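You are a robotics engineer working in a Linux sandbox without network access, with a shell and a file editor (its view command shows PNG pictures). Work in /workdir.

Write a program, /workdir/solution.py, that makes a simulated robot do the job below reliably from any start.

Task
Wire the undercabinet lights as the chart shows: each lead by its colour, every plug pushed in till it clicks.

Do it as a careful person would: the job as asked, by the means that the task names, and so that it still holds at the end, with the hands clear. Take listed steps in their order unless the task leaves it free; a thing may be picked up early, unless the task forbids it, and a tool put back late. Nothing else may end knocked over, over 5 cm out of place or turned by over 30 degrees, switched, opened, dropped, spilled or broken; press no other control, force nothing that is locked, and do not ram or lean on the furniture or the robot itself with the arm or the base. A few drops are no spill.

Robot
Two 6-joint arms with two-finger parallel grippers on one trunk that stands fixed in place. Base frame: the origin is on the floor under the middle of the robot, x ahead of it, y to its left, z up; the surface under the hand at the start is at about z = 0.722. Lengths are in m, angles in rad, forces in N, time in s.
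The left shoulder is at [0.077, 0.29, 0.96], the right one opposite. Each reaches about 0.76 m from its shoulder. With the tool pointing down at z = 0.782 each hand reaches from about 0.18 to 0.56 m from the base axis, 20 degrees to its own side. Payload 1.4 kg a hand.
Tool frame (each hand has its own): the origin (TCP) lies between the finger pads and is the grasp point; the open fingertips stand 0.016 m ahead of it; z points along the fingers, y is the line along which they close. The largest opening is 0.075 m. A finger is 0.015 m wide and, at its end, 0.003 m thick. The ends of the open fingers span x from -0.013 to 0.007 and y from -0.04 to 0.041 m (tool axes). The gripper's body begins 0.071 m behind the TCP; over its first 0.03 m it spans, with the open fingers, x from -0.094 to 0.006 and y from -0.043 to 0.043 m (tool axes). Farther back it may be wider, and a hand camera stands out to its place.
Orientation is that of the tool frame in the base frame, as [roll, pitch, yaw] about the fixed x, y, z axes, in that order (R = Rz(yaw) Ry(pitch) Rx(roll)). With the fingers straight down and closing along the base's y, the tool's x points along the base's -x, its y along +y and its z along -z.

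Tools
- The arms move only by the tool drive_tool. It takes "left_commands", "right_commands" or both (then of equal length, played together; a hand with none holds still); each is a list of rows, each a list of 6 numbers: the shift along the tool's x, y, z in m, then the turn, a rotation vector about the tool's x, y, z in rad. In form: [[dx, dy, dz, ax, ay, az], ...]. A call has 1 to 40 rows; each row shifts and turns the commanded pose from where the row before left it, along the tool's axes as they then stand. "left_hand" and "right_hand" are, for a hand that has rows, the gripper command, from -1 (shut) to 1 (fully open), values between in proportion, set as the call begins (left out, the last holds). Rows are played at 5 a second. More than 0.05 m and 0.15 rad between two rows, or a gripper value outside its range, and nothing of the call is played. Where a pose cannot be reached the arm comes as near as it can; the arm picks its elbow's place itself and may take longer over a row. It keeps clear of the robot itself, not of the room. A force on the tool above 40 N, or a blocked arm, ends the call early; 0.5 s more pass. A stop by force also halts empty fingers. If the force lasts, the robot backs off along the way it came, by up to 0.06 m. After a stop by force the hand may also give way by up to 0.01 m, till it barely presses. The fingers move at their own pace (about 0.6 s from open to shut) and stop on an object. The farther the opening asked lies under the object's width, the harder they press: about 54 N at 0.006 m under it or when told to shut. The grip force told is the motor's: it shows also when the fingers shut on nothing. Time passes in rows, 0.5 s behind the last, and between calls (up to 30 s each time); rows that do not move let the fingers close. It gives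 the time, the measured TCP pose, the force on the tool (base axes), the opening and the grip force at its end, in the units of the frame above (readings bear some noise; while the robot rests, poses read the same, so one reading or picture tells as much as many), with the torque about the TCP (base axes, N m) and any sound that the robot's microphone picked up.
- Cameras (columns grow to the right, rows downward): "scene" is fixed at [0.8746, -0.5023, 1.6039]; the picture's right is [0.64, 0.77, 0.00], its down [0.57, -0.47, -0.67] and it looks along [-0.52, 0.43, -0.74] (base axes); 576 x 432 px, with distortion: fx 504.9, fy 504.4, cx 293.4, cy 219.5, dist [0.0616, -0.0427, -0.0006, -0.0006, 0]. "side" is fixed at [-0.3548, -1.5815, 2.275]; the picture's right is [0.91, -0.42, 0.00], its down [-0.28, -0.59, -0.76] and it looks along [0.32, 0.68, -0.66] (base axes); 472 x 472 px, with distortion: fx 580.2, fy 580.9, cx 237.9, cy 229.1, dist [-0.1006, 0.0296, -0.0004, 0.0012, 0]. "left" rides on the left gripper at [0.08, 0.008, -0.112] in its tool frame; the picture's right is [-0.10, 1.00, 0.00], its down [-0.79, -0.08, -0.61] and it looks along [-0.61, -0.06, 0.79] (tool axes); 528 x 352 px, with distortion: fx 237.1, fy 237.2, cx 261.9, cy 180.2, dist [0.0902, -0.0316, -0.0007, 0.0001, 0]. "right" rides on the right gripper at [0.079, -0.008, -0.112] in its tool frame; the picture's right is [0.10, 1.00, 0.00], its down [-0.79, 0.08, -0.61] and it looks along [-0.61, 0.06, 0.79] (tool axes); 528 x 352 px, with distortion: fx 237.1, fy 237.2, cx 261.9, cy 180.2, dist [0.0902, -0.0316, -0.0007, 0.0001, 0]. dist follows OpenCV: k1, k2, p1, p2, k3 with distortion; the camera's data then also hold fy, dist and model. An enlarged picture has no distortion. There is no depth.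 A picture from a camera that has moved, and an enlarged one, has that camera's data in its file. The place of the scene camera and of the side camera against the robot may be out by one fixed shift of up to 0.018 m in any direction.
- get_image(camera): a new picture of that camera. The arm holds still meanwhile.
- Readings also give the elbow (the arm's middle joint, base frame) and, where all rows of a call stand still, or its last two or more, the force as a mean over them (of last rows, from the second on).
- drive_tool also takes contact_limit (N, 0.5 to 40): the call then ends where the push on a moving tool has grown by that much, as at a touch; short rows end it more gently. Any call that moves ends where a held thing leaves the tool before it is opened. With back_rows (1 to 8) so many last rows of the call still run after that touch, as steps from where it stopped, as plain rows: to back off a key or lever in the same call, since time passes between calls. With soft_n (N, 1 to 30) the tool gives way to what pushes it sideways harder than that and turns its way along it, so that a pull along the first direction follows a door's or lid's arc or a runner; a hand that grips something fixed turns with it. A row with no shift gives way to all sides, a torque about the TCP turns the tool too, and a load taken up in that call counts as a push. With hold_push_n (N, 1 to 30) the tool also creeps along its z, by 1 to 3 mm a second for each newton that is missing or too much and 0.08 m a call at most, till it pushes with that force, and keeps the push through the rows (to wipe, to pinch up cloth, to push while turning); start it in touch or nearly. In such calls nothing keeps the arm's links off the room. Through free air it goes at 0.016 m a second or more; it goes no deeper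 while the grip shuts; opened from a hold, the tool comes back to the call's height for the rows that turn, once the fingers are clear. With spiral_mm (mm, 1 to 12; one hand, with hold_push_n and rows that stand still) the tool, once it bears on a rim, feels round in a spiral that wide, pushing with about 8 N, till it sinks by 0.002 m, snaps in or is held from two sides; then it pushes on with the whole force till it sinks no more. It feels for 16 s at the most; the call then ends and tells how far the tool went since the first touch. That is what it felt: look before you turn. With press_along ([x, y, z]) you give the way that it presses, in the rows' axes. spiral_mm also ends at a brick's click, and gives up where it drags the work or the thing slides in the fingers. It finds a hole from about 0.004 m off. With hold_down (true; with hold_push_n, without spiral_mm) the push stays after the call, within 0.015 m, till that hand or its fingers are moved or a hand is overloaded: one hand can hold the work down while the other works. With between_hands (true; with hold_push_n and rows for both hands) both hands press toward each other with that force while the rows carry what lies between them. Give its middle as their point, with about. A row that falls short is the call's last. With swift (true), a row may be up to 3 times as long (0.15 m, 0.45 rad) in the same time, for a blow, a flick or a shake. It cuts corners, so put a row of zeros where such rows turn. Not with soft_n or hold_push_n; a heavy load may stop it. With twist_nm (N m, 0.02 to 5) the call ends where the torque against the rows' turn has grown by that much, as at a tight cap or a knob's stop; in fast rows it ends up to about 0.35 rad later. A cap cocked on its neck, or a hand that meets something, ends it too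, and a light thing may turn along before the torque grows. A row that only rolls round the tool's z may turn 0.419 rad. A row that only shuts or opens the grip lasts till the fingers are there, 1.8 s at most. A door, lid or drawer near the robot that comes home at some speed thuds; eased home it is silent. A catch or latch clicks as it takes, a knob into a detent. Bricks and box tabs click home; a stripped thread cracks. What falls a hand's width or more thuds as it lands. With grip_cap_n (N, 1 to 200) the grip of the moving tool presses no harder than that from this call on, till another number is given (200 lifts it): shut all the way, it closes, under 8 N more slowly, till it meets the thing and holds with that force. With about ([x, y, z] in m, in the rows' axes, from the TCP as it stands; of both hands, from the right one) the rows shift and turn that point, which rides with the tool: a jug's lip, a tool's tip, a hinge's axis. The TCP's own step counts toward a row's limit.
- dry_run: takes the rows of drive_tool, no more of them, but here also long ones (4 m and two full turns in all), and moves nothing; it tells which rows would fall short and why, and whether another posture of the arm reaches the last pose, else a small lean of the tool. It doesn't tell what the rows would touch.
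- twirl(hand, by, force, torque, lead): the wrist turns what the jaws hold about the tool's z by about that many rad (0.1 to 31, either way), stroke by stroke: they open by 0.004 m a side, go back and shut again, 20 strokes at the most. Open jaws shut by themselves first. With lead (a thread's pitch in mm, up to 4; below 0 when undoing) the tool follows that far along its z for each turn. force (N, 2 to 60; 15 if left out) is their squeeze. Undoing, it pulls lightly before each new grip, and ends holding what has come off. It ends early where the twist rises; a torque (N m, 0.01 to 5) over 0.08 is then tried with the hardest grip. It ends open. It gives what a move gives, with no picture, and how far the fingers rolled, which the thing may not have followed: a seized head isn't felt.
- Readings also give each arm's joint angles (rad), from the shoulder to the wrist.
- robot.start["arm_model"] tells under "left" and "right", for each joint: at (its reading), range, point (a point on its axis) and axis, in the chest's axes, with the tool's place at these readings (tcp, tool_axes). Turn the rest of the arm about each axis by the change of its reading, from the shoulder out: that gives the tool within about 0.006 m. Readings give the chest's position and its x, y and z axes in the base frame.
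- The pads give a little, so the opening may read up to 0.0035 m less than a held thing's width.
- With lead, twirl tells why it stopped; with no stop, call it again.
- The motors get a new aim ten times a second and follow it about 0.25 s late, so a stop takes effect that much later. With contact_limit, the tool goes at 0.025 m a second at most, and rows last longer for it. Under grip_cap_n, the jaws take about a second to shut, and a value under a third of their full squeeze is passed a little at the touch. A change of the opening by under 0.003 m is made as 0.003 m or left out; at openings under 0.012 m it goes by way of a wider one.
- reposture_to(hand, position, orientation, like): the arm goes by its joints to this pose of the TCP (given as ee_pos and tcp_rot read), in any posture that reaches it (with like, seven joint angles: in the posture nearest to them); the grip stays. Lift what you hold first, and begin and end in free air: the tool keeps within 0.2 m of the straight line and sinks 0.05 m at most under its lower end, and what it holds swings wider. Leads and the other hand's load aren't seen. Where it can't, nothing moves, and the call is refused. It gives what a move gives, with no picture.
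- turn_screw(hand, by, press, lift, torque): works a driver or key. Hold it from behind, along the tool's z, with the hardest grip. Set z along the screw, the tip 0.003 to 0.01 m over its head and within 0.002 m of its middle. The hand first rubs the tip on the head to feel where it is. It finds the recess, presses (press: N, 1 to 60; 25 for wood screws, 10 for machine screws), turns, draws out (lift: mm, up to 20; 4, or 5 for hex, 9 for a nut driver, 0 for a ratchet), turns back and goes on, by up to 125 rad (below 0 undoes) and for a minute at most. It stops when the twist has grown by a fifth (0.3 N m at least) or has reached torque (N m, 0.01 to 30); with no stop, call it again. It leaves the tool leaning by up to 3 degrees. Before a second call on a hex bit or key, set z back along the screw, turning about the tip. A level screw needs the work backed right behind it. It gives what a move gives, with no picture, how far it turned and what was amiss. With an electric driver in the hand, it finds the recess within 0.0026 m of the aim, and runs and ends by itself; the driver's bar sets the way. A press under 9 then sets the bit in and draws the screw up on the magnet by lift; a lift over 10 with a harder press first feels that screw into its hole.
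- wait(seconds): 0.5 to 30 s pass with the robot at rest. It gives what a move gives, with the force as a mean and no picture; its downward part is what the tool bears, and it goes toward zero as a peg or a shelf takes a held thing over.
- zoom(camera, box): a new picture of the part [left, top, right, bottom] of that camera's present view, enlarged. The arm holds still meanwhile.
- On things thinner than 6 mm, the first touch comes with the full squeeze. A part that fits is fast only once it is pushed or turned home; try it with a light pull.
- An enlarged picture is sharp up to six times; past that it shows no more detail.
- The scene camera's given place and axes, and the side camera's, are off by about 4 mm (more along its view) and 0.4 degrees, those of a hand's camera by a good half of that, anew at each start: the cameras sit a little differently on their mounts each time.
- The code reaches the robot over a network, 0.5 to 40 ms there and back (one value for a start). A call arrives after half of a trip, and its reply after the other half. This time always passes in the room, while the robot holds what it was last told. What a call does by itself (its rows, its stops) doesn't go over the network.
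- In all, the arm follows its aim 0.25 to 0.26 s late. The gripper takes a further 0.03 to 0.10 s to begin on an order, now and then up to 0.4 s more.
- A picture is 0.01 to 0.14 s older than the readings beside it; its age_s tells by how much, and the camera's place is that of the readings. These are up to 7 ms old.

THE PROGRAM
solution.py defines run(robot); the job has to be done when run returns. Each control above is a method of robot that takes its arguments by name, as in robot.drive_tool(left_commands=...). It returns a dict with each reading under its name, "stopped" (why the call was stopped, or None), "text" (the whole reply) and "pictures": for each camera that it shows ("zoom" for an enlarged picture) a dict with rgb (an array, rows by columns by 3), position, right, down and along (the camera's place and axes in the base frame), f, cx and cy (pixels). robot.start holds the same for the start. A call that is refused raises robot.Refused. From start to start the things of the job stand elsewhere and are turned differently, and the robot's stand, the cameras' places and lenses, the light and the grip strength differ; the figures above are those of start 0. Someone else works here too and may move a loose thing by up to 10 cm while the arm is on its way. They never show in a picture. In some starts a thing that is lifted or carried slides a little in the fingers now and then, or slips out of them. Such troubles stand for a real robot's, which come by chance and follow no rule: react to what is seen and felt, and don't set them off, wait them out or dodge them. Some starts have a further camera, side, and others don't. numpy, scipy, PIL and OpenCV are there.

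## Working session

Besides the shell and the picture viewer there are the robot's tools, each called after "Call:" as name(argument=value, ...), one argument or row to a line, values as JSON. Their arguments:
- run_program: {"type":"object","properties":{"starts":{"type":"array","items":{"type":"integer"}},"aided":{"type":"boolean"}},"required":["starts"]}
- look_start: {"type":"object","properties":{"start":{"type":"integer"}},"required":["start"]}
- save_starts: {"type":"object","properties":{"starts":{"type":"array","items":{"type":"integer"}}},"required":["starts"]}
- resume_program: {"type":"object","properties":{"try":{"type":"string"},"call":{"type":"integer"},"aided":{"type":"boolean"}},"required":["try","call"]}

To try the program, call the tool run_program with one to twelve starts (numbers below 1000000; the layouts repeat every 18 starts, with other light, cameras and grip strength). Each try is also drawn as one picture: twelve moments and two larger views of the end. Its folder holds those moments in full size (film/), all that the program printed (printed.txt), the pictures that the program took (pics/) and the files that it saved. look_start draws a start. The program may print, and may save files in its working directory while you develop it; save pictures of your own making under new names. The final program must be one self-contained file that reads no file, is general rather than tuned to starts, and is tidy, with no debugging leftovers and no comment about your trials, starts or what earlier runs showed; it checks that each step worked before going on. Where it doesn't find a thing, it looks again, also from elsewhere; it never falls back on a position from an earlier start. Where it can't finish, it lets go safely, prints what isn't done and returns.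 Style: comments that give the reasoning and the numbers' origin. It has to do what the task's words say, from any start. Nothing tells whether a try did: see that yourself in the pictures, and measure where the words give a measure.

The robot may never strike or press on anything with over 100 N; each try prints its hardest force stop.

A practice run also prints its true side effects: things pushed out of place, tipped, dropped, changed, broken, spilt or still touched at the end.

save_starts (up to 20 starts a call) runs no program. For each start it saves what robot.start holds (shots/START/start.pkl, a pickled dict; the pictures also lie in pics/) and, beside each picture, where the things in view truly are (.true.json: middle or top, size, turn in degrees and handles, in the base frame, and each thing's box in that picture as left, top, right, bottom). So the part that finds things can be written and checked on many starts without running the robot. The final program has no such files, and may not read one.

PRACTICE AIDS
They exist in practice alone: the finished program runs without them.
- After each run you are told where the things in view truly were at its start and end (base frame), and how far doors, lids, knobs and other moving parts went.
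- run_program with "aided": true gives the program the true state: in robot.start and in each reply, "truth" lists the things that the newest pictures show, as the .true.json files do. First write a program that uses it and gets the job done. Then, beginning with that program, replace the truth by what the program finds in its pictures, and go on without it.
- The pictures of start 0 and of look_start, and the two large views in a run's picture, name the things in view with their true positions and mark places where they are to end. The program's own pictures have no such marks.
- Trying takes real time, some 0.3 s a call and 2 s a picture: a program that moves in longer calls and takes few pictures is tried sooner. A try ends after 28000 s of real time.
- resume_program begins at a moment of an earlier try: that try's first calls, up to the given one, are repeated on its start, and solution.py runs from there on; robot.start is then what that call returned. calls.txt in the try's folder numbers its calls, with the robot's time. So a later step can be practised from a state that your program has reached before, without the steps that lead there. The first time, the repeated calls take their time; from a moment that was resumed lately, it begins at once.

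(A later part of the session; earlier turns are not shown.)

View /workdir/tmp/m1.png

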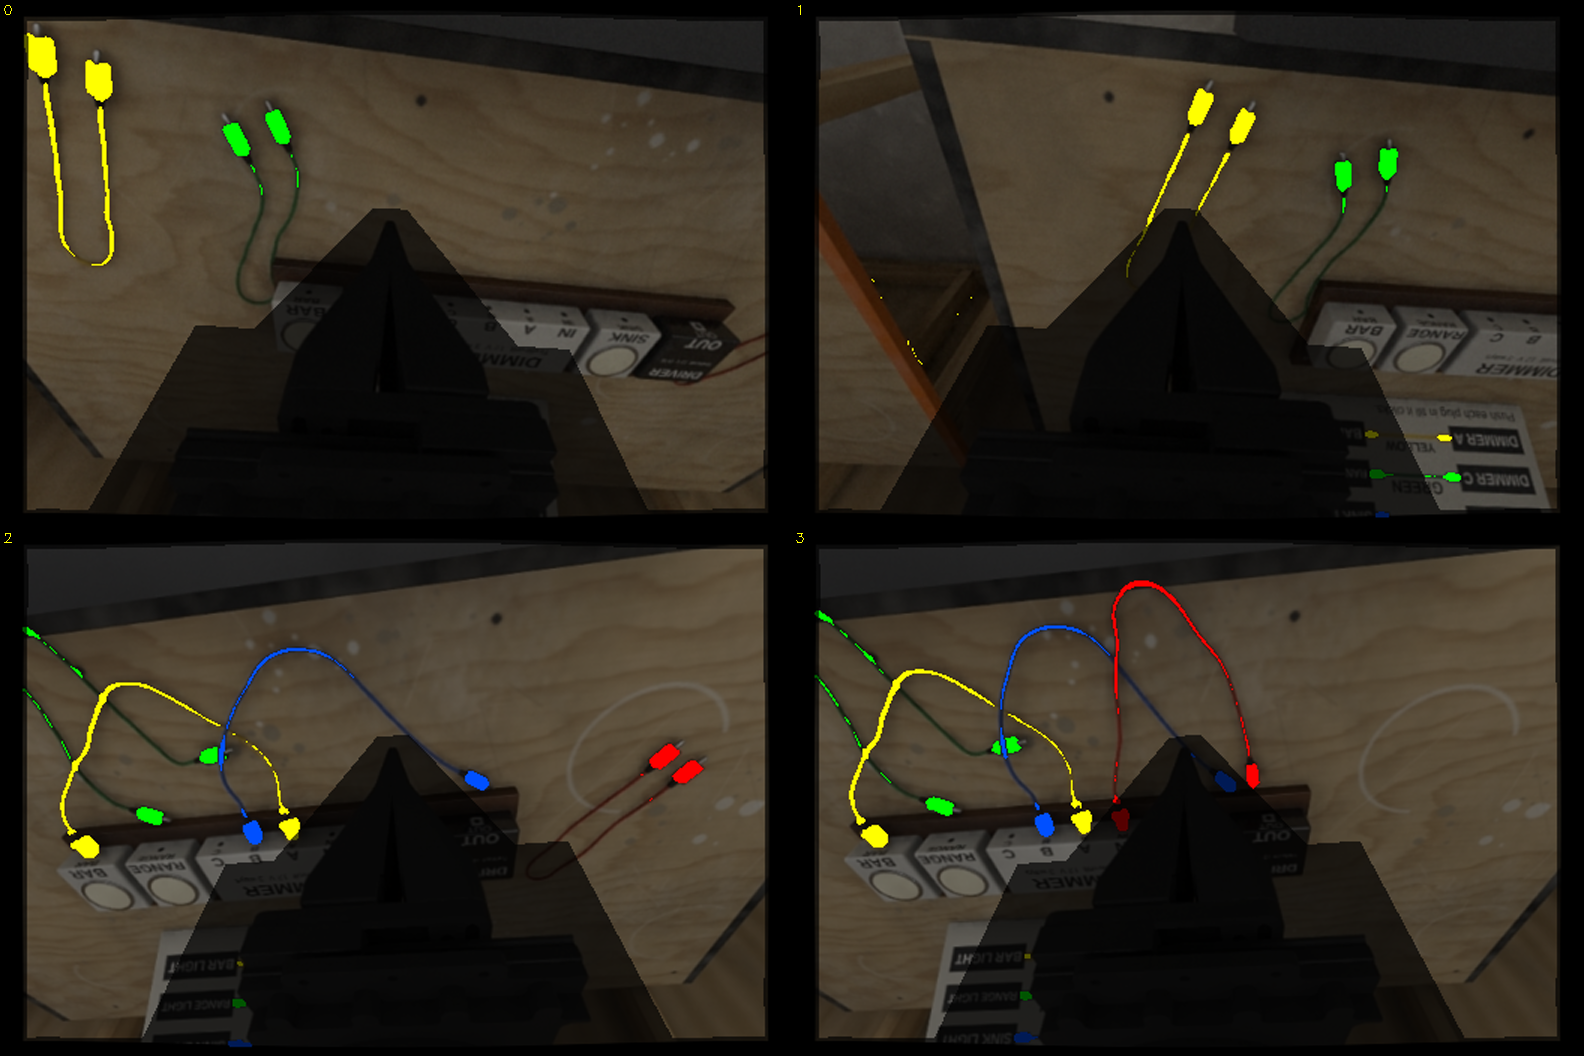

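```bash
cd /workdir; ls; ls src dev tmp runs; wc -l src/*; cat dev/build.sh; cat src/a_geom.py src/b_vision.py
```

```text
__pycache__
dev
pics
runs
shots
solution.py
src
start0
tmp
dev:
base0.py
base1.py
build.sh
dbg.py
track0.py
x1.py
x2.py
x3.py
x4.py
x5.py
x6.py
xc.py
xr.py
y1.py

runs:
002_start0
003_start0
004_start0
006_start0
007_start0
008_start0
009_start0
010_start0
011_start0
012_start0
013_start0
014_start0
015_start0

src:
a_geom.py
b_vision.py
c_plugs.py
d_arm.py
e_job.py

tmp:
a.py
b.py
boards.pkl
c.py
c2.py
d.py
lib.py
m1.png
m2.png
mont.py
poses.pkl
poses2.pkl
reach.py
t1.py
t10.py
t11.py
t12.py
t13.py
t14.py
t2.py
t3.py
t4.py
t5.py
t6.py
t7.py
t8.py
t9.py
tips.py
  116 src/a_geom.py
  294 src/b_vision.py
  203 src/c_plugs.py
  299 src/d_arm.py
  401 src/e_job.py
 1313 total
#!/bin/bash
# usage: build.sh extra files...   (concatenates the library and the given files into solution.py)
cd /workdir; cat src/a_geom.py src/b_vision.py src/c_plugs.py src/d_arm.py src/e_job.py "$@" > solution.py; python3 -m py_compile solution.py && wc -l solution.py
import itertools
import math

import cv2
import numpy as np
from scipy.spatial.transform import Rotation

# ---------------------------------------------------------------------------
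# The job and its parts
# ---------------------------------------------------------------------------
# All planning is in the board's frame: x = 0 is the plane of the socket faces,
# with +x into the sockets, y = 0 is the dimmer's middle and z = 0 the table.
# The parts' sizes were measured in close pictures from many sides.

# The chart, row by row. The dimmer's socket is named first.
CHART = {
    "red": ("DIMMER IN", "DRIVER OUT"),
    "blue": ("DIMMER B", "SINK"),
    "green": ("DIMMER C", "RANGE"),
    "yellow": ("DIMMER A", "BAR"),
}
SOCKET_Y = {
    "DRIVER OUT": 0.2397, "SINK": 0.145, "DIMMER IN": 0.069, "DIMMER A": 0.023,
    "DIMMER B": -0.023, "DIMMER C": -0.069, "RANGE": -0.145, "BAR": -0.233,
}
SOCKET_Z, SOCKET_RADIUS = 0.0351, 0.0031
# Boxes as (low corner, high corner, edge radius): four white units, the black
# driver, and the brown board under them.
UNIT_SPANS = [(-0.095, 0.095), (0.1068, 0.183), (-0.183, -0.1068), (-0.271, -0.1948), (0.1948, 0.2842)]
UNIT_TOP = 0.0555
BOXES = [(np.array([0, a, 0.0178]), np.array([0.0862, b, UNIT_TOP]), 0.0042) for a, b in UNIT_SPANS]
BOXES.append((np.array([-0.0193, -0.2781, 0]), np.array([0.1297, 0.292, 0.0168]), 0.001))
DRIVER, BOARD = 4, 5

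# A plug's frame: origin in the middle of its coloured body, x toward the pin.
BODY_HALF = np.array([0.0139, 0.00686, 0.00686])
BODY_EDGE_RADIUS = 0.0025
PIN_LENGTH = BOOT_LENGTH = 0.010
PIN_RADIUS = 0.0028
BOOT_RADII = (0.00436, 0.00288)  # at the body and at the cord

TABLE_HEIGHT = 0.722  # in the base frame, as the task gives it

# ---------------------------------------------------------------------------
# Geometry. A pose is a 4 x 4 matrix; a twist is a shift and a rotation vector.
# ---------------------------------------------------------------------------


def turn(vector):
    return cv2.Rodrigues(np.asarray(vector, float))[0]


def rotation_vector(matrix):
    return cv2.Rodrigues(np.ascontiguousarray(matrix))[0].ravel()


def pose(position=(0, 0, 0), rotation=np.eye(3)):
    result = np.eye(4)
    result[:3, :3], result[:3, 3] = rotation, position
    return result


def inverse(frame):
    return pose(-frame[:3, :3].T @ frame[:3, 3], frame[:3, :3].T)


def place(frame, points):
    return np.asarray(points, float) @ frame[:3, :3].T + frame[:3, 3]


def shifted(frame, shift):
    return pose(frame[:3, 3] + shift, frame[:3, :3])


def nudged(frame, twist):
    """The frame shifted, and turned about its own origin, along the outer axes."""
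    return pose(frame[:3, 3] + twist[:3], turn(twist[3:]) @ frame[:3, :3])


def difference(goal, frame):
    """The twist that nudges frame onto goal."""
    angle = Rotation.from_matrix(goal[:3, :3] @ frame[:3, :3].T).as_rotvec()
    return np.r_[goal[:3, 3] - frame[:3, 3], angle]


def box_corners(low, high):
    return np.array(list(itertools.product(*zip(low, high))))


def gap_to_box(points, low, high):
    return np.linalg.norm(np.maximum(np.maximum(low - points, points - high), 0), axis=-1)


def wrapped(angle):
    return (angle + math.pi) % (2 * math.pi) - math.pi


def flat(x, y, z, heading):
    return pose((x, y, z), turn([0, 0, heading]))


def heading_of(frame):
    return math.atan2(frame[1, 0], frame[0, 0])


FINGERS_DOWN = np.diag([-1.0, 1.0, -1.0])


def hand_pose(position, heading=0.0, pitch=0.0, roll=0.0):
    """A tool pose. At heading 0 its camera is on the robot's side; pitch leans the fingers forward."""
    return pose(position, turn([0, 0, heading]) @ turn([roll, 0, 0]) @ turn([0, -pitch, 0]) @ FINGERS_DOWN)


def hand_angles(frame):
    heading, roll, tilt = Rotation.from_matrix(frame[:3, :3] @ FINGERS_DOWN).as_euler("ZXY")
    return np.array([heading, -tilt, roll])


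# ---------------------------------------------------------------------------
# Pictures
# ---------------------------------------------------------------------------


def camera_pose(picture):
    axes = np.stack([picture["right"], picture["down"], picture["along"]], 1)
    return pose(picture["position"], Rotation.from_matrix(axes).as_matrix())


def finger_hulls(width):
    """Convex hulls, in the tool frame, that cover the two wedge fingers and the gripper's body."""
    section = [(0.007, -0.001, 0.018), (0.007, 0.005, 0.018), (-0.013, 0, 0.018), (-0.013, 0.005, 0.018),
               (0.008, -0.001, -0.05), (0.008, 0.032, -0.05), (-0.06, -0.001, -0.05), (-0.06, 0.032, -0.05)]
    hulls = [[(x, sign * (width / 2 + y), z) for x, y, z in section] for sign in (-1, 1)]
    half = max(0.046, width / 2 + 0.03)
    hulls.append([(x, y, z) for x in (0.008, -0.09) for y in (-half, half) for z in (-0.05, -0.13)])
    return hulls


class View:
    """An undistorted picture with the pose of its camera in the board's frame."""

    def __init__(self, picture, camera):
        self.focal = np.array([picture["f"], picture.get("fy", picture["f"])])
        self.centre = np.array([picture["cx"], picture["cy"]])
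        rgb = np.ascontiguousarray(picture["rgb"])
        self.hidden = np.zeros(rgb.shape[:2], np.uint8)
        if picture.get("dist") is not None:
            lens = np.diag([*self.focal, 1.0])
            lens[:2, 2] = self.centre
            rgb = cv2.undistort(rgb, lens, np.array(picture["dist"], float))
            self.hidden[rgb.max(2) == 0] = 1
        self.rgb = rgb.astype(np.float32)
        self.camera = camera

    def hide(self, points, camera=None):
        """Leave out what the convex hull of these points covers."""
        corners = np.clip(self.pixels(points, camera), -1e5, 1e5)
        cv2.fillConvexPoly(self.hidden, cv2.convexHull(np.round(corners).astype(np.int32)), 1)

    def hide_gripper(self, mount, width):
        for hull in finger_hulls(width):
            self.hide(hull, mount)
        self.hidden = cv2.dilate(self.hidden, np.ones((7, 7), np.uint8))

    def pixels(self, points, camera=None):
        local = place(inverse(self.camera if camera is None else camera), points)
        return local[..., :2] / np.maximum(local[..., 2:], 1e-3) * self.focal + self.centre

    def rays(self, pixels):
        flat_part = (np.asarray(pixels, float) - self.centre) / self.focal
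        return np.concatenate([flat_part, np.ones_like(flat_part[..., :1])], -1) @ self.camera[:3, :3].T

    def on_level(self, pixels, height):
        """Where the pixels' rays meet the level plane at that height."""
        rays, eye = self.rays(pixels), self.camera[:3, 3]
        return eye + rays * (height - eye[2]) / np.minimum(rays[..., 2:], -1e-3)

    def shows(self, points, border=4):
        """Which points fall inside the picture and beside the gripper."""
        pixels = self.pixels(points)
        rows, columns = self.hidden.shape
        inside = (pixels > border).all(-1) & (pixels < [columns - border - 1, rows - border - 1]).all(-1)
        inside &= place(inverse(self.camera), points)[..., 2] > 0.02
        spots = np.where(inside[..., None], pixels, 0).astype(int)
        return inside & (self.hidden[spots[..., 1], spots[..., 0]] == 0)

    def scale(self, point):
        """Pixels per metre at that point."""
        return self.focal[0] / max(place(inverse(self.camera), point)[2], 0.02)


def sample(image, pixels):
    pixels = np.asarray(pixels, np.float32)
    return cv2.remap(image, pixels[..., 0], pixels[..., 1], cv2.INTER_LINEAR, borderMode=cv2.BORDER_REPLICATE)


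# ---------------------------------------------------------------------------
# Fitting a known shape to the edges in a picture
# ---------------------------------------------------------------------------
# An outline is an array of rows: point (3), outward normal (3), tangent (3),
# and the index of the image channel that falls when one steps outward there.


def outline_rows(points, normals, tangents, channel):
    rows = np.zeros((len(points), 10))
    rows[:, :3], rows[:, 3:6], rows[:, 6:9], rows[:, 9] = points, normals, tangents, channel
    return rows


def box_outline(low, high, radius, eye, step, channel):
    """The silhouette of a box with rounded edges, as seen from eye."""
    low, high = low + radius, high - radius
    rows = []
    for along in range(3):
        i, j = (along + 1) % 3, (along + 2) % 3
        count = max(2, int((high[along] - low[along]) / step))
        for sign_i, sign_j in ((-1, -1), (-1, 1), (1, -1), (1, 1)):
            points = np.zeros((count, 3))
            points[:, along] = low[along] + (high[along] - low[along]) * (np.arange(count) + 0.5) / count
            points[:, i], points[:, j] = high[i] if sign_i > 0 else low[i], high[j] if sign_j > 0 else low[j]
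            ahead_i, ahead_j = (eye[i] - points[0, i]) * sign_i, (eye[j] - points[0, j]) * sign_j
            if ahead_i * ahead_j < 0:  # one of the edge's two faces is seen, the other not
                normal = np.zeros(3)
                normal[i], normal[j] = sign_i * abs(ahead_j), sign_j * abs(ahead_i)
                normal /= np.linalg.norm(normal)
                rows.append(outline_rows(points + radius * normal, normal, np.eye(3)[along], channel))
    return np.vstack(rows)


def behind_box(points, eye, low, high):
    """Which points the box hides from eye."""
    way = eye - points
    way = np.where(np.abs(way) < 1e-9, 1e-9, way)
    first, second = (low - points) / way, (high - points) / way
    enters, leaves = np.minimum(first, second).max(1), np.maximum(first, second).min(1)
    return (enters < leaves) & (leaves > 0)


def find_edges(view, channels, outline, frame, reach):
    """Search across the outline, reach pixels to either side, for the steepest fall of its channel."""
    points = place(frame, outline[:, :3])
    pixels = view.pixels(points)
    tangent = view.pixels(points + 1e-4 * outline[:, 6:9] @ frame[:3, :3].T) - pixels
    outward = view.pixels(points + 1e-4 * outline[:, 3:6] @ frame[:3, :3].T) - pixels
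    across = tangent[:, ::-1] * [1, -1] / (np.linalg.norm(tangent, axis=1, keepdims=True) + 1e-12)
    across *= np.sign((across * outward).sum(1, keepdims=True))
    steps = np.arange(-reach - 1, reach + 1.01, 0.5)
    probes = pixels[:, None] + steps[:, None] * across[:, None]
    profiles = np.zeros(probes.shape[:2], np.float32)
    for index, channel in enumerate(channels):
        own = outline[:, 9] == index
        if own.any():
            profiles[own] = sample(channel, probes[own])
    fall, offsets = profiles[:, :-3] - profiles[:, 3:], (steps[3:] + steps[:-3]) / 2
    best = 1 + (fall * np.exp(-0.5 * (offsets / reach) ** 2))[:, 1:-1].argmax(1)
    before, peak, after = (fall[np.arange(len(best)), best + k] for k in (-1, 0, 1))
    found = (peak > 0.12) & (peak >= before) & (peak >= after)  # channels are scaled to a contrast near 1
    offset = offsets[best] + 0.25 * (before - after) / np.minimum(before - 2 * peak + after, -1e-6)
    edges = pixels + offset[:, None] * across
    # The true edge lies where the colour is halfway between that on its two sides.
    steps = np.linspace(-2, 2, 9)
    colours = sample(view.rgb, edges[:, None] + steps[:, None] * across[:, None])
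    contrast = colours[:, :1] - colours[:, -1:]
    inside = ((colours - colours[:, -1:]) * contrast).sum(2) / ((contrast ** 2).sum(2) + 1e-6)
    offset = np.clip((inside[:, 1:] + inside[:, :-1]).sum(1) / 4 - 2, -1, 1)
    return found, edges + offset[:, None] * across, across


class Fit:
    """A shape's pose fitted to a picture's edges, held by a Gaussian prior on its twist.

    outline_at(frame) gives the visible outline. noise is an edge's error in pixels, set well above the
    true scatter because neighbouring edges err alike. share tells how much of the outline was matched.
    """

    def __init__(self, view, channels, outline_at, prior, covariance, reaches, noise, start=None):
        self.frame = prior if start is None else start
        self.covariance, self.count, self.share = covariance, 0, 0.0
        stiffness = np.linalg.inv(covariance)
        for reach in reaches:
            outline = outline_at(self.frame)
            if len(outline) < 8:
                self.count, self.share = 0, 0.0
                return
            found, edges, across = find_edges(view, channels, outline, self.frame, reach)
            local, edges, across = outline[found, :3], edges[found], across[found]
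            for _ in range(5):
                points = place(self.frame, local)
                pixels = view.pixels(points)
                miss = ((pixels - edges) * across).sum(1)
                slope = np.stack([((view.pixels(points + 1e-5 * axis) - pixels) * across).sum(1) / 1e-5
                                  for axis in np.eye(3)], 1)
                jacobian = np.hstack([slope, np.cross(points - self.frame[:3, 3], slope)])
                weight = 1 / (1 + (miss / max(0.6, reach / 3)) ** 2) ** 2 / noise ** 2
                information = stiffness + jacobian.T @ (jacobian * weight[:, None])
                pull = stiffness @ difference(prior, self.frame) - jacobian.T @ (weight * miss)
                self.frame = nudged(self.frame, np.linalg.solve(information, pull))
            self.covariance = np.linalg.inv(information)
            self.count = int((np.abs(miss) < 1.0).sum())
            self.share = self.count / len(outline)


# ---------------------------------------------------------------------------
# Seeing the board
# ---------------------------------------------------------------------------


def hole_outline(y, z, count):
    angles = np.arange(count) * 2 * math.pi / count
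    normals = np.stack([0 * angles, np.cos(angles), np.sin(angles)], 1)
    return outline_rows([0, y, z] + SOCKET_RADIUS * normals, normals, np.cross(normals, [1, 0, 0]), 1)


def board_outline(view, frame):
    eye = place(inverse(frame), view.camera[:3, 3])
    rows = []
    for index, (low, high, radius) in enumerate(BOXES):
        own = box_outline(low, high, radius, eye, 0.004, int(index >= DRIVER))
        for other, (low, high, _) in enumerate(BOXES):
            if other != index:
                own = own[~behind_box(own[:, :3], eye, low + 0.001, high - 0.001)]
        rows.append(own)
    if eye[0] < -0.04:  # the holes show only from well in front of them
        rows += [hole_outline(y, SOCKET_Z, 16) for y in SOCKET_Y.values()]
    rows = np.vstack(rows)
    return rows[view.shows(place(frame, rows[:, :3]))]


def fit_board(view, prior, covariance, reaches, start=None, board=np.eye(4)):
    """Fit a frame in which the board stands at the pose board."""
    bright = np.sqrt(view.rgb.mean(2) + 8) / 5  # the root evens out edges in light and in shade

    def outline_at(frame):
        outline = board_outline(view, frame @ board)
        outline[:, :3] += board[:3, 3]
        return outline

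    return Fit(view, [bright, -bright], outline_at, prior, covariance, reaches, 1.5, start)


def sketch_board(view, camera, shrink, border):
    """A small drawing of the board's blue channel: white units, dark board and driver, mid-grey table."""
    rows, columns = view.hidden.shape
    sketch = np.zeros((rows // shrink + 2 * border, columns // shrink + 2 * border), np.float32)

    def draw(low, high, shade):
        points = np.array([(x, y, z) for x in np.linspace(low[0], high[0], 3)
                           for y in np.linspace(low[1], high[1], 12) for z in (low[2], high[2])])
        points = points[place(inverse(camera), points)[:, 2] > 0.03]
        if len(points) > 2:
            corners = np.clip((view.pixels(points, camera) + 0.5) / shrink - 0.5 + border, -3000, 3000)
            cv2.fillConvexPoly(sketch, cv2.convexHull(np.round(corners * 8).astype(np.int32)), shade, shift=3)

    low, high, _ = BOXES[BOARD]
    draw(low - [0.04, 0.04, 0], high * [1, 1, 0] + [0.03, 0.04, 0], 0.55)
    draw(low, high, 0.2)
    for index in sorted(range(BOARD), key=lambda i: -abs(np.mean(UNIT_SPANS[i]) - camera[1, 3])):
        low, high, _ = BOXES[index]
        draw(low, high, 0.2 if index == DRIVER else 0.5)
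        if index != DRIVER:
            if camera[0, 3] < 0:
                draw(low, [low[0], high[1], high[2]], 0.9)
            draw([low[0], low[1], high[2]], high, 1.0)
    return sketch


def match_board(view, cameras, reach):
    """Slide the board's sketch over the picture, up to reach rad, for each supposed camera pose.

    Gives (correlation, camera pose turned so that the sketch fits), the best first.
    """
    shrink = max(1, round(view.focal[0] / 80))
    border = int(reach * view.focal[0] / shrink)
    rows, columns = view.hidden.shape
    size = (columns // shrink, rows // shrink)
    blue = cv2.resize(view.rgb[..., 2] / 255, size, interpolation=cv2.INTER_AREA)
    seen = (cv2.resize(np.float32(view.hidden), size, interpolation=cv2.INTER_AREA) < 0.1).astype(np.float32)

    def slide(big, small):
        return cv2.matchTemplate(big, small, cv2.TM_CCORR)

    matches = []
    for camera in cameras:
        sketch = sketch_board(view, camera, shrink, border)
        drawn = np.float32(sketch > 0)
        area = slide(drawn, seen) + 1e-6
        sum_sketch, sum_blue = slide(sketch, seen), slide(drawn, blue * seen)
        spread = (slide(sketch ** 2, seen) - sum_sketch ** 2 / area) * (slide(drawn, blue ** 2 * seen) - sum_blue ** 2 / area)
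        score = (slide(sketch, blue * seen) - sum_sketch * sum_blue / area) / np.sqrt(np.maximum(spread, 1e-3))
        score *= np.minimum(1, area / (0.5 * area[border, border] + 1))  # a small overlap proves little
        down, right = (np.array(np.unravel_index(score.argmax(), score.shape)) - border) * shrink / view.focal[0]
        matches.append((float(score.max()), camera @ pose(rotation=turn([-down, right, 0]))))
    return sorted(matches, key=lambda match: -match[0])


def locate_board(picture):
    """Fit the board's frame, in the base frame, to an overview picture."""
    view = View(picture, camera_pose(picture))
    given, middle = view.camera, np.array([0.05, 0, 0.04])
    # The guesses cover all of the table that both arms reach, and a board that faces the robot.
    guesses = [inverse(flat(x, y, TABLE_HEIGHT, heading)) @ given
               for x in np.arange(0.35, 0.66, 0.075) for y in np.arange(-0.225, 0.23, 0.075)
               for heading in np.arange(-0.16, 0.17, 0.08)]
    fits = []
    for _, camera in match_board(view, guesses, 0.05)[:16]:
        # The match turned the camera; slide the board over the table to the same effect.
        spot = view.on_level(view.pixels(middle, camera), TABLE_HEIGHT + middle[2])
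        guess = flat(*spot, heading_of(given @ inverse(camera))) @ pose(-middle)
        fits.append(fit_board(view, guess, np.diag([0.03, 0.03, 0.02, 0.01, 0.01, 0.05]) ** 2, (8, 6, 4, 3, 2)))
    return max(fits, key=lambda fit: fit.count)
```

```bash
cd /workdir; cat src/c_plugs.py; cat dev/dbg.py; cat tmp/lib.py
```

```text
# ---------------------------------------------------------------------------
# Seeing plugs and cords
# ---------------------------------------------------------------------------


def colour_masks(rgb):
    """Where each lead's colour shows.

    Log ratios don't change in shade. As (red/green, green/blue) they are about (1.0, 0.1) for red,
    (-0.4, -0.5) for blue, (-0.6, 0.45) for green, (0.2, 1.2) for yellow, (0.15, 0.3) for the table and
    (0.5, 0.2) for the board; each limit lies about halfway to the nearest of these.
    """
    logs = np.log(cv2.GaussianBlur(rgb, (0, 0), 0.6) + 8)
    warm, lime = logs[..., 0] - logs[..., 1], logs[..., 1] - logs[..., 2]
    return {
        "red": (warm > 0.66) & (lime < 0.6),
        "blue": (lime < -0.2) & (warm < -0.12),
        "green": (warm < -0.25) & (lime > 0.12),
        "yellow": (lime > 0.72) & (warm < 0.5) & (warm > -0.1),
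    }


# Mixes of red, green and blue that are high on the plug and near zero or below on wood, grey and black.
OPPONENTS = {"red": (1, -1.2, 0), "blue": (-0.6, -0.2, 0.8), "green": (-0.9, 0.9, 0), "yellow": (0.5, 0.5, -1.45)}


def plug_outline(view, frame):
    """The silhouette of the body (channel 0) and of the black boot (channel 1)."""
    eye = place(inverse(frame), view.camera[:3, 3])
    sight = eye / np.linalg.norm(eye)
    side = np.cross([1, 0, 0], sight)
    side /= np.linalg.norm(side)
    angles = (np.arange(24)[:, None] + 0.5) * math.pi / 12
    normals = np.cos(angles) * side + np.sin(angles) * np.cross(side, sight)
    corners = np.sign(normals) * (BODY_HALF - BODY_EDGE_RADIUS) + BODY_EDGE_RADIUS * normals
    body = np.vstack([box_outline(-BODY_HALF, BODY_HALF, BODY_EDGE_RADIUS, eye, 0.0007, 0),
                      outline_rows(corners, normals, np.cross(normals, sight), 0)])
    # Pin, boot and cord hide a strip of the end that faces the camera.
    for end, radius in ((1, PIN_RADIUS), (-1, BOOT_RADII[0])):
        if end * eye[0] > BODY_HALF[0]:
            corners = np.array([[end * BODY_HALF[0], -radius, -radius], [end * 0.04, radius, radius]])
            body = body[~behind_box(body[:, :3], eye, corners.min(0), corners.max(0))]
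    part = np.linspace(0.15, 0.9, 8)[:, None]
    radius = BOOT_RADII[0] + (BOOT_RADII[1] - BOOT_RADII[0]) * part
    axis = -(BODY_HALF[0] + BOOT_LENGTH * part) * [1, 0, 0]
    boot = [outline_rows(axis + sign * radius * side, sign * side, (1, 0, 0), 1) for sign in (-1, 1)]
    if sight[0] < -0.5:  # from behind, the near half of the boot's foot stands out against the body
        near = np.cross(side, [1, 0, 0])
        normals = np.cos(angles[:12]) * side + np.sin(angles[:12]) * near
        boot.append(outline_rows(BOOT_RADII[0] * normals - BODY_HALF * [1, 0, 0], normals, np.cross(normals, [1, 0, 0]), 1))
    boot = np.vstack(boot)
    return np.vstack([body, boot[~behind_box(boot[:, :3], eye, 0.0002 - BODY_HALF, BODY_HALF)]])


def plug_channels(view, colour):
    """The plug's tint, levelled off so that a face with a pale sheen still counts as plug, and darkness."""
    tint = np.maximum(view.rgb @ np.float32(OPPONENTS[colour]), 0) / (view.rgb.max(2) + 15)
    return [np.tanh(tint / 0.2), -np.sqrt(view.rgb.max(2) + 8) / 3]


def fit_plug(view, colour, guesses, spreads, gripped=False):
    """Fit a plug to its edges from each guess in turn, and give the best fit.

    spreads is the doubt of a guess along and about the plug's own axes.
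    """
    channels = plug_channels(view, colour)

    def outline_at(frame):
        outline = plug_outline(view, frame)
        if gripped:  # the pads cover the flanks
            outline = outline[np.abs(outline[:, 0]) > BODY_HALF[0] - BODY_EDGE_RADIUS]
        return outline[view.shows(place(frame, outline[:, :3]))]

    axes = np.kron(np.eye(2), guesses[0][:3, :3])
    covariance = axes @ np.diag(np.square(spreads)) @ axes.T
    reaches = np.geomspace(max(3.0, 0.003 * view.scale(guesses[0][:3, 3])), 2.0, 5)
    fits = []
    for guess in guesses:
        fits.append(Fit(view, channels, outline_at, guess, covariance, reaches, 1.0))
        if fits[-1].share > 0.85:
            break
    # The first guess is the likeliest, so another has to be clearly better.
    return max(fits, key=lambda fit: fit.share * (fit.count >= 30) + 0.08 * (fit is fits[0]))


def rolled(frame, angle):
    return frame @ pose(rotation=turn([angle, 0, 0]))


def upright(plug, across):
    """The plug's frame, rolled till its y is nearest to across. Its pin is round, so its roll is free."""
    return rolled(plug, math.atan2(across @ plug[:3, 2], across @ plug[:3, 1]))


def fit_lying_plug(view, colour, rough):
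    """Fit a plug on the table. Its springy cord may hold it tilted or on an edge, and so a little higher."""
    guesses = []
    for tilt, roll in itertools.product((0, 0.25, -0.25), (0, 0.4, -0.4, 0.78)):
        rotation = rough[:3, :3] @ turn([0, tilt, 0]) @ turn([roll, 0, 0])
        height = np.abs(rotation[2]) @ (BODY_HALF - BODY_EDGE_RADIUS) + BODY_EDGE_RADIUS + rough[2, 3] - BODY_HALF[2]
        guesses.append(pose(view.on_level(view.pixels(rough[:3, 3]), height), rotation))
    return fit_plug(view, colour, guesses, (0.005, 0.005, 0.0012, 0.2, 0.1, 0.2))


def fit_socket(view, socket):
    """The middle of a socket's hole, as this view shows it on the plane of the faces."""
    bright = np.sqrt(view.rgb.mean(2) + 8) / 5
    rim = hole_outline(0, 0, 32)

    def outline_at(frame):
        return rim[view.shows(place(frame, rim[:, :3]))]

    covariance = np.diag([1e-5, 0.001, 0.001, 1e-5, 1e-5, 1e-5]) ** 2
    return Fit(view, [bright, -bright], outline_at, pose((0, SOCKET_Y[socket], SOCKET_Z)), covariance, (6, 4, 2), 1.0)


def on_table(points):
    """Which points are on the table or just over its edge, leaving out the chart behind the board."""
    x, y = points[..., 0], np.abs(points[..., 1])
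    return (x > -0.32) & (y < 0.76) & (x < np.where(y < 0.4, 0.14, 0.32))


def spot_plugs(view, colour, mask, height=BODY_HALF[2]):
    """Rough poses of the plugs of that colour that lie level with their axis at that height, best first.

    A pose is good if the body's corners and edges all fall on the colour, the boot falls on black and
    the colour goes on behind the boot.
    """
    mask = (mask & (view.hidden == 0)).astype(np.uint8)
    thickness = cv2.distanceTransform(mask, cv2.DIST_L2, 5)
    rows, columns = np.nonzero(thickness > 1.5)
    if not len(rows):
        return []
    spots = view.on_level(np.stack([columns, rows], 1), height)
    scale = view.focal[0] / np.maximum(place(inverse(view.camera), spots)[:, 2], 0.02)
    # A cord is 4 mm thick and a plug 14 mm: only a plug, or a knot of cord, has a core 4.5 mm inside.
    core = thickness[rows, columns] / scale
    spots = spots[(core > 0.0045) & (core < 0.016) & on_table(spots)]
    spots = np.unique(np.round(spots / 0.002), axis=0) * 0.002
    spots[:, 2] = height
    if not len(spots):
        return []
    spots = spots[::1 + len(spots) // 600]
    body = np.array([(x, y, z) for x in np.linspace(-0.0125, 0.0125, 5)
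                     for y in (-0.0055, 0.0055) for z in (-0.004, 0.0055)])
    boot = np.array([(-BODY_HALF[0] - x, y, 0) for x in (0.003, 0.005, 0.007) for y in (-0.002, 0, 0.002)])
    cord = np.array([(-0.024 - 0.008 * math.cos(a), 0.008 * math.sin(a), z) for a in (-0.5, -0.25, 0, 0.25, 0.5) for z in (-0.002, 0.002)])
    coloured = cv2.GaussianBlur(np.float32(mask), (0, 0), 0.7)
    # The boot is under half as bright as the plug beside it.
    bright = view.rgb.max(2)
    black = np.clip(1.6 - 2 * bright / np.median(bright[mask > 0]), 0, 1) * (1 - coloured) * (view.hidden == 0)
    black = black.astype(np.float32)
    headings = np.arange(48) * math.pi / 24
    scores = np.zeros((len(spots), len(headings)))
    for index, heading in enumerate(headings):
        on_body, on_boot, on_cord = (sample(image, view.pixels(spots[:, None] + points @ turn([0, 0, heading]).T))
                                     for image, points in ((coloured, body), (black, boot), (coloured, cord)))
        scores[:, index] = on_body.mean(1) + 0.3 * on_boot.mean(1) + 0.15 * on_cord.max(1)
    found = []
    while scores.max() > 0.8 and len(found) < 4:
        spot, index = np.unravel_index(scores.argmax(), scores.shape)
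        found.append((float(scores[spot, index]), flat(*spots[spot], headings[index])))
        local = place(inverse(found[-1][1]), spots)
        scores[(np.abs(local[:, 0]) < 0.022) & (np.abs(local[:, 1]) < 0.012)] = 0
    return found


# ---------------------------------------------------------------------------
# The hand camera's place on its gripper
# ---------------------------------------------------------------------------

FINGERTIP = np.array([0.0055, 0.0015, 0.0155])  # the corner that the camera sees; y is beyond half the opening


def mount_from_fingertips(pictures, mount, width):
    """The camera's true pose in the tool frame, from pictures with the fingers open, or None.

    The camera may sit a centimetre off its given place, mostly along its view. The two fingertips, a
    known way apart, fix that. The brightest of several pictures has table behind both dark fingers.
    """
    views = [View(picture, mount) for picture in pictures]
    bright = np.max([view.rgb.max(2) for view in views], 0)
    bright = cv2.resize(bright, None, fx=4, fy=4, interpolation=cv2.INTER_CUBIC)
    tips = np.array([FINGERTIP * [1, sign, 1] + [0, sign * width / 2, 0] for sign in (-1, 1)])
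    seen = []
    for column, row in views[0].pixels(tips):
        left, top = int(column * 4) - 80, int(row * 4) - 70
        window = bright[top:top + 160, left:left + 160]
        dark = window < (np.percentile(window, 3) + np.percentile(window, 70)) / 2
        labels = cv2.connectedComponents(dark.astype(np.uint8))[1]
        if not labels[-1].any():
            return None
        rows, columns = np.nonzero(labels == np.bincount(labels[-1][labels[-1] > 0]).argmax())
        apex = rows <= rows.min() + 4
        seen.append([(left + columns[apex].mean() + 0.5) / 4 - 0.5, (top + rows.min()) / 4 - 0.5])
    rays = views[0].rays(seen)
    lengths = np.linalg.lstsq(np.stack([-rays[0], rays[1]], 1), tips[1] - tips[0], rcond=None)[0]
    eyes = tips - rays * lengths[:, None]
    if np.linalg.norm(eyes[0] - eyes[1]) > 0.002 or np.linalg.norm(eyes[0] - mount[:3, 3]) > 0.03:
        return None
    return pose(eyes.mean(0), mount[:3, :3])


# ---- development helpers
import pickle, time
np.set_printoptions(precision=4, suppress=True, linewidth=200)
LOG = open("log.txt", "w")
VIEWS = []
CALLS = [0]
def say(*a):
    print("[%d]" % CALLS[0], *a, file=LOG, flush=True)
def mm(t):
    t = np.asarray(t)
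    return np.round(np.r_[t[:3] * 1e3, np.degrees(t[3:])], 1)
def show(T):
    return np.round(np.r_[T[:3, 3] * 1e3, np.degrees(Rotation.from_matrix(T[:3, :3]).as_euler("ZYX"))], 1)
def showh(T):
    return np.round(np.r_[T[:3, 3] * 1e3, np.degrees(hand_angles(T))], 1)
def extra(o):
    return ' / '.join(l for l in o['text'].split('\n') if not l.startswith(('left_', 'right_', 'chest', 'time_s', 'left joints', 'right joints')))
def keep(name, view, frames=(), board=True):
    im = np.ascontiguousarray(view.rgb[..., ::-1].astype(np.uint8))
    im = cv2.resize(im, None, fx=1.5, fy=1.5, interpolation=cv2.INTER_CUBIC)
    def dots(P, c):
        for q in view.pixels(P):
            if np.abs(q).max() < 5000: cv2.circle(im, tuple(np.round((q + .5) * 1.5 - .5).astype(int).tolist()), 0, c, -1)
    if board: dots(board_outline(view, np.eye(4))[:, :3], (0, 0, 255))
    for f in frames:
        dots(place(f, plug_outline(view, f)[:, :3]), (255, 0, 255))
        dots(place(f, [(x, 0, 0) for x in np.linspace(0.014, 0.024, 8)]), (255, 255, 0))
    n = CALLS[0]
    cv2.imwrite("v%03d_%s.jpg" % (n, name), im, [cv2.IMWRITE_JPEG_QUALITY, 88])
    pic = {k: v for k, v in view.picture.items() if k != 'rgb'}
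    pic['png'] = cv2.imencode('.png', view.picture['rgb'])[1].tobytes()
    pickle.dump(dict(name=name, picture=pic, camera=view.camera, mount=view.mount, frames=list(frames), width=getattr(view, 'width', None)), open("v%03d_%s.pkl" % (n, name), "wb"))
class Counted:
    """Counts the calls, so that the log's numbers match calls.txt."""
    def __init__(s, robot):
        s.r = robot; s.start = robot.start; s.Refused = robot.Refused; s.truth = {}
    def __getattr__(s, k):
        f = getattr(s.r, k)
        def g(**kw):
            CALLS[0] += 1
            o = f(**kw); s.last = o
            return o
        return g
def snap(robot, name, camera='scene', box=None):
    o = robot.get_image(camera=camera) if box is None else robot.zoom(camera=camera, box=box)
    im = o['pictures'][camera if box is None else 'zoom']['rgb']
    cv2.imwrite('s%03d_%s.jpg' % (CALLS[0], name), im[..., ::-1])
    return o
def truth_plugs(o, arm, colour):
    out = []
    for t in o.get('truth', {}).get('things', []) if isinstance(o.get('truth'), dict) else o.get('truth', []):
        if t['name'] == colour + ' plug':
            out.append(np.r_[(place(arm.from_base, t['centre']) * 1e3).round(), t.get('yaw', 0), t.get('tilt', 0)])
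    return out
import pickle,time,sys,glob
say=keep=lambda *a,**k:None
for f in ('a_geom','b_vision','c_plugs','d_arm'): exec(open(f'/workdir/src/{f}.py').read())
np.set_printoptions(precision=4,suppress=True,linewidth=200)
class Fake:
    def __init__(s,n): s.start=pickle.load(open(f'/workdir/shots/{n}/start.pkl','rb'))
def show(T): return np.round(np.r_[T[:3, 3] * 1e3, np.degrees(Rotation.from_matrix(T[:3, :3]).as_euler("ZYX"))], 1)
def mm(t): return np.round(np.r_[t[:3] * 1e3, np.degrees(t[3:])], 1)
def loadv(f):
    d=pickle.load(open(f,'rb'));p=d['picture'];p['rgb']=cv2.imdecode(np.frombuffer(p['png'],np.uint8),1)
    v=View(p,d['camera']);v.mount=d['mount'];v.width=d['width'];v.frames=d['frames'];v.picture=p;return v
def over(v,f,c,k=3,half=(75,95)):
    tint = np.maximum(v.rgb @ np.float32(OPPONENTS[c]), 0) / (v.rgb.max(2) + 15) * 3
    dark = -np.sqrt(v.rgb.max(2) + 8) / 3
    o=plug_outline(v,f);found,e,ac=find_edges(v,plug_channels(v,c),o,f,2.5);px=v.pixels(place(f,o[:,:3]))
    c0=v.pixels(f[:3,3]).astype(int);x0,y0=max(0,c0[0]-half[0]),max(0,c0[1]-half[1])
    im=cv2.resize(v.rgb[y0:y0+2*half[1],x0:x0+2*half[0],::-1].clip(0,255)*1.2,None,fx=k,fy=k,interpolation=cv2.INTER_CUBIC).clip(0,255).astype(np.uint8).copy()
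    for p,q,fo in zip(px,e,found):
        cv2.circle(im,tuple(((p-[x0,y0]+.5)*k-.5).round().astype(int).tolist()),1,(255,0,255),-1)
        if fo: cv2.circle(im,tuple(((q-[x0,y0]+.5)*k-.5).round().astype(int).tolist()),1,(255,255,0),-1)
    return im
sys.path.insert(0,'/workdir/tmp');from mont import mont
```

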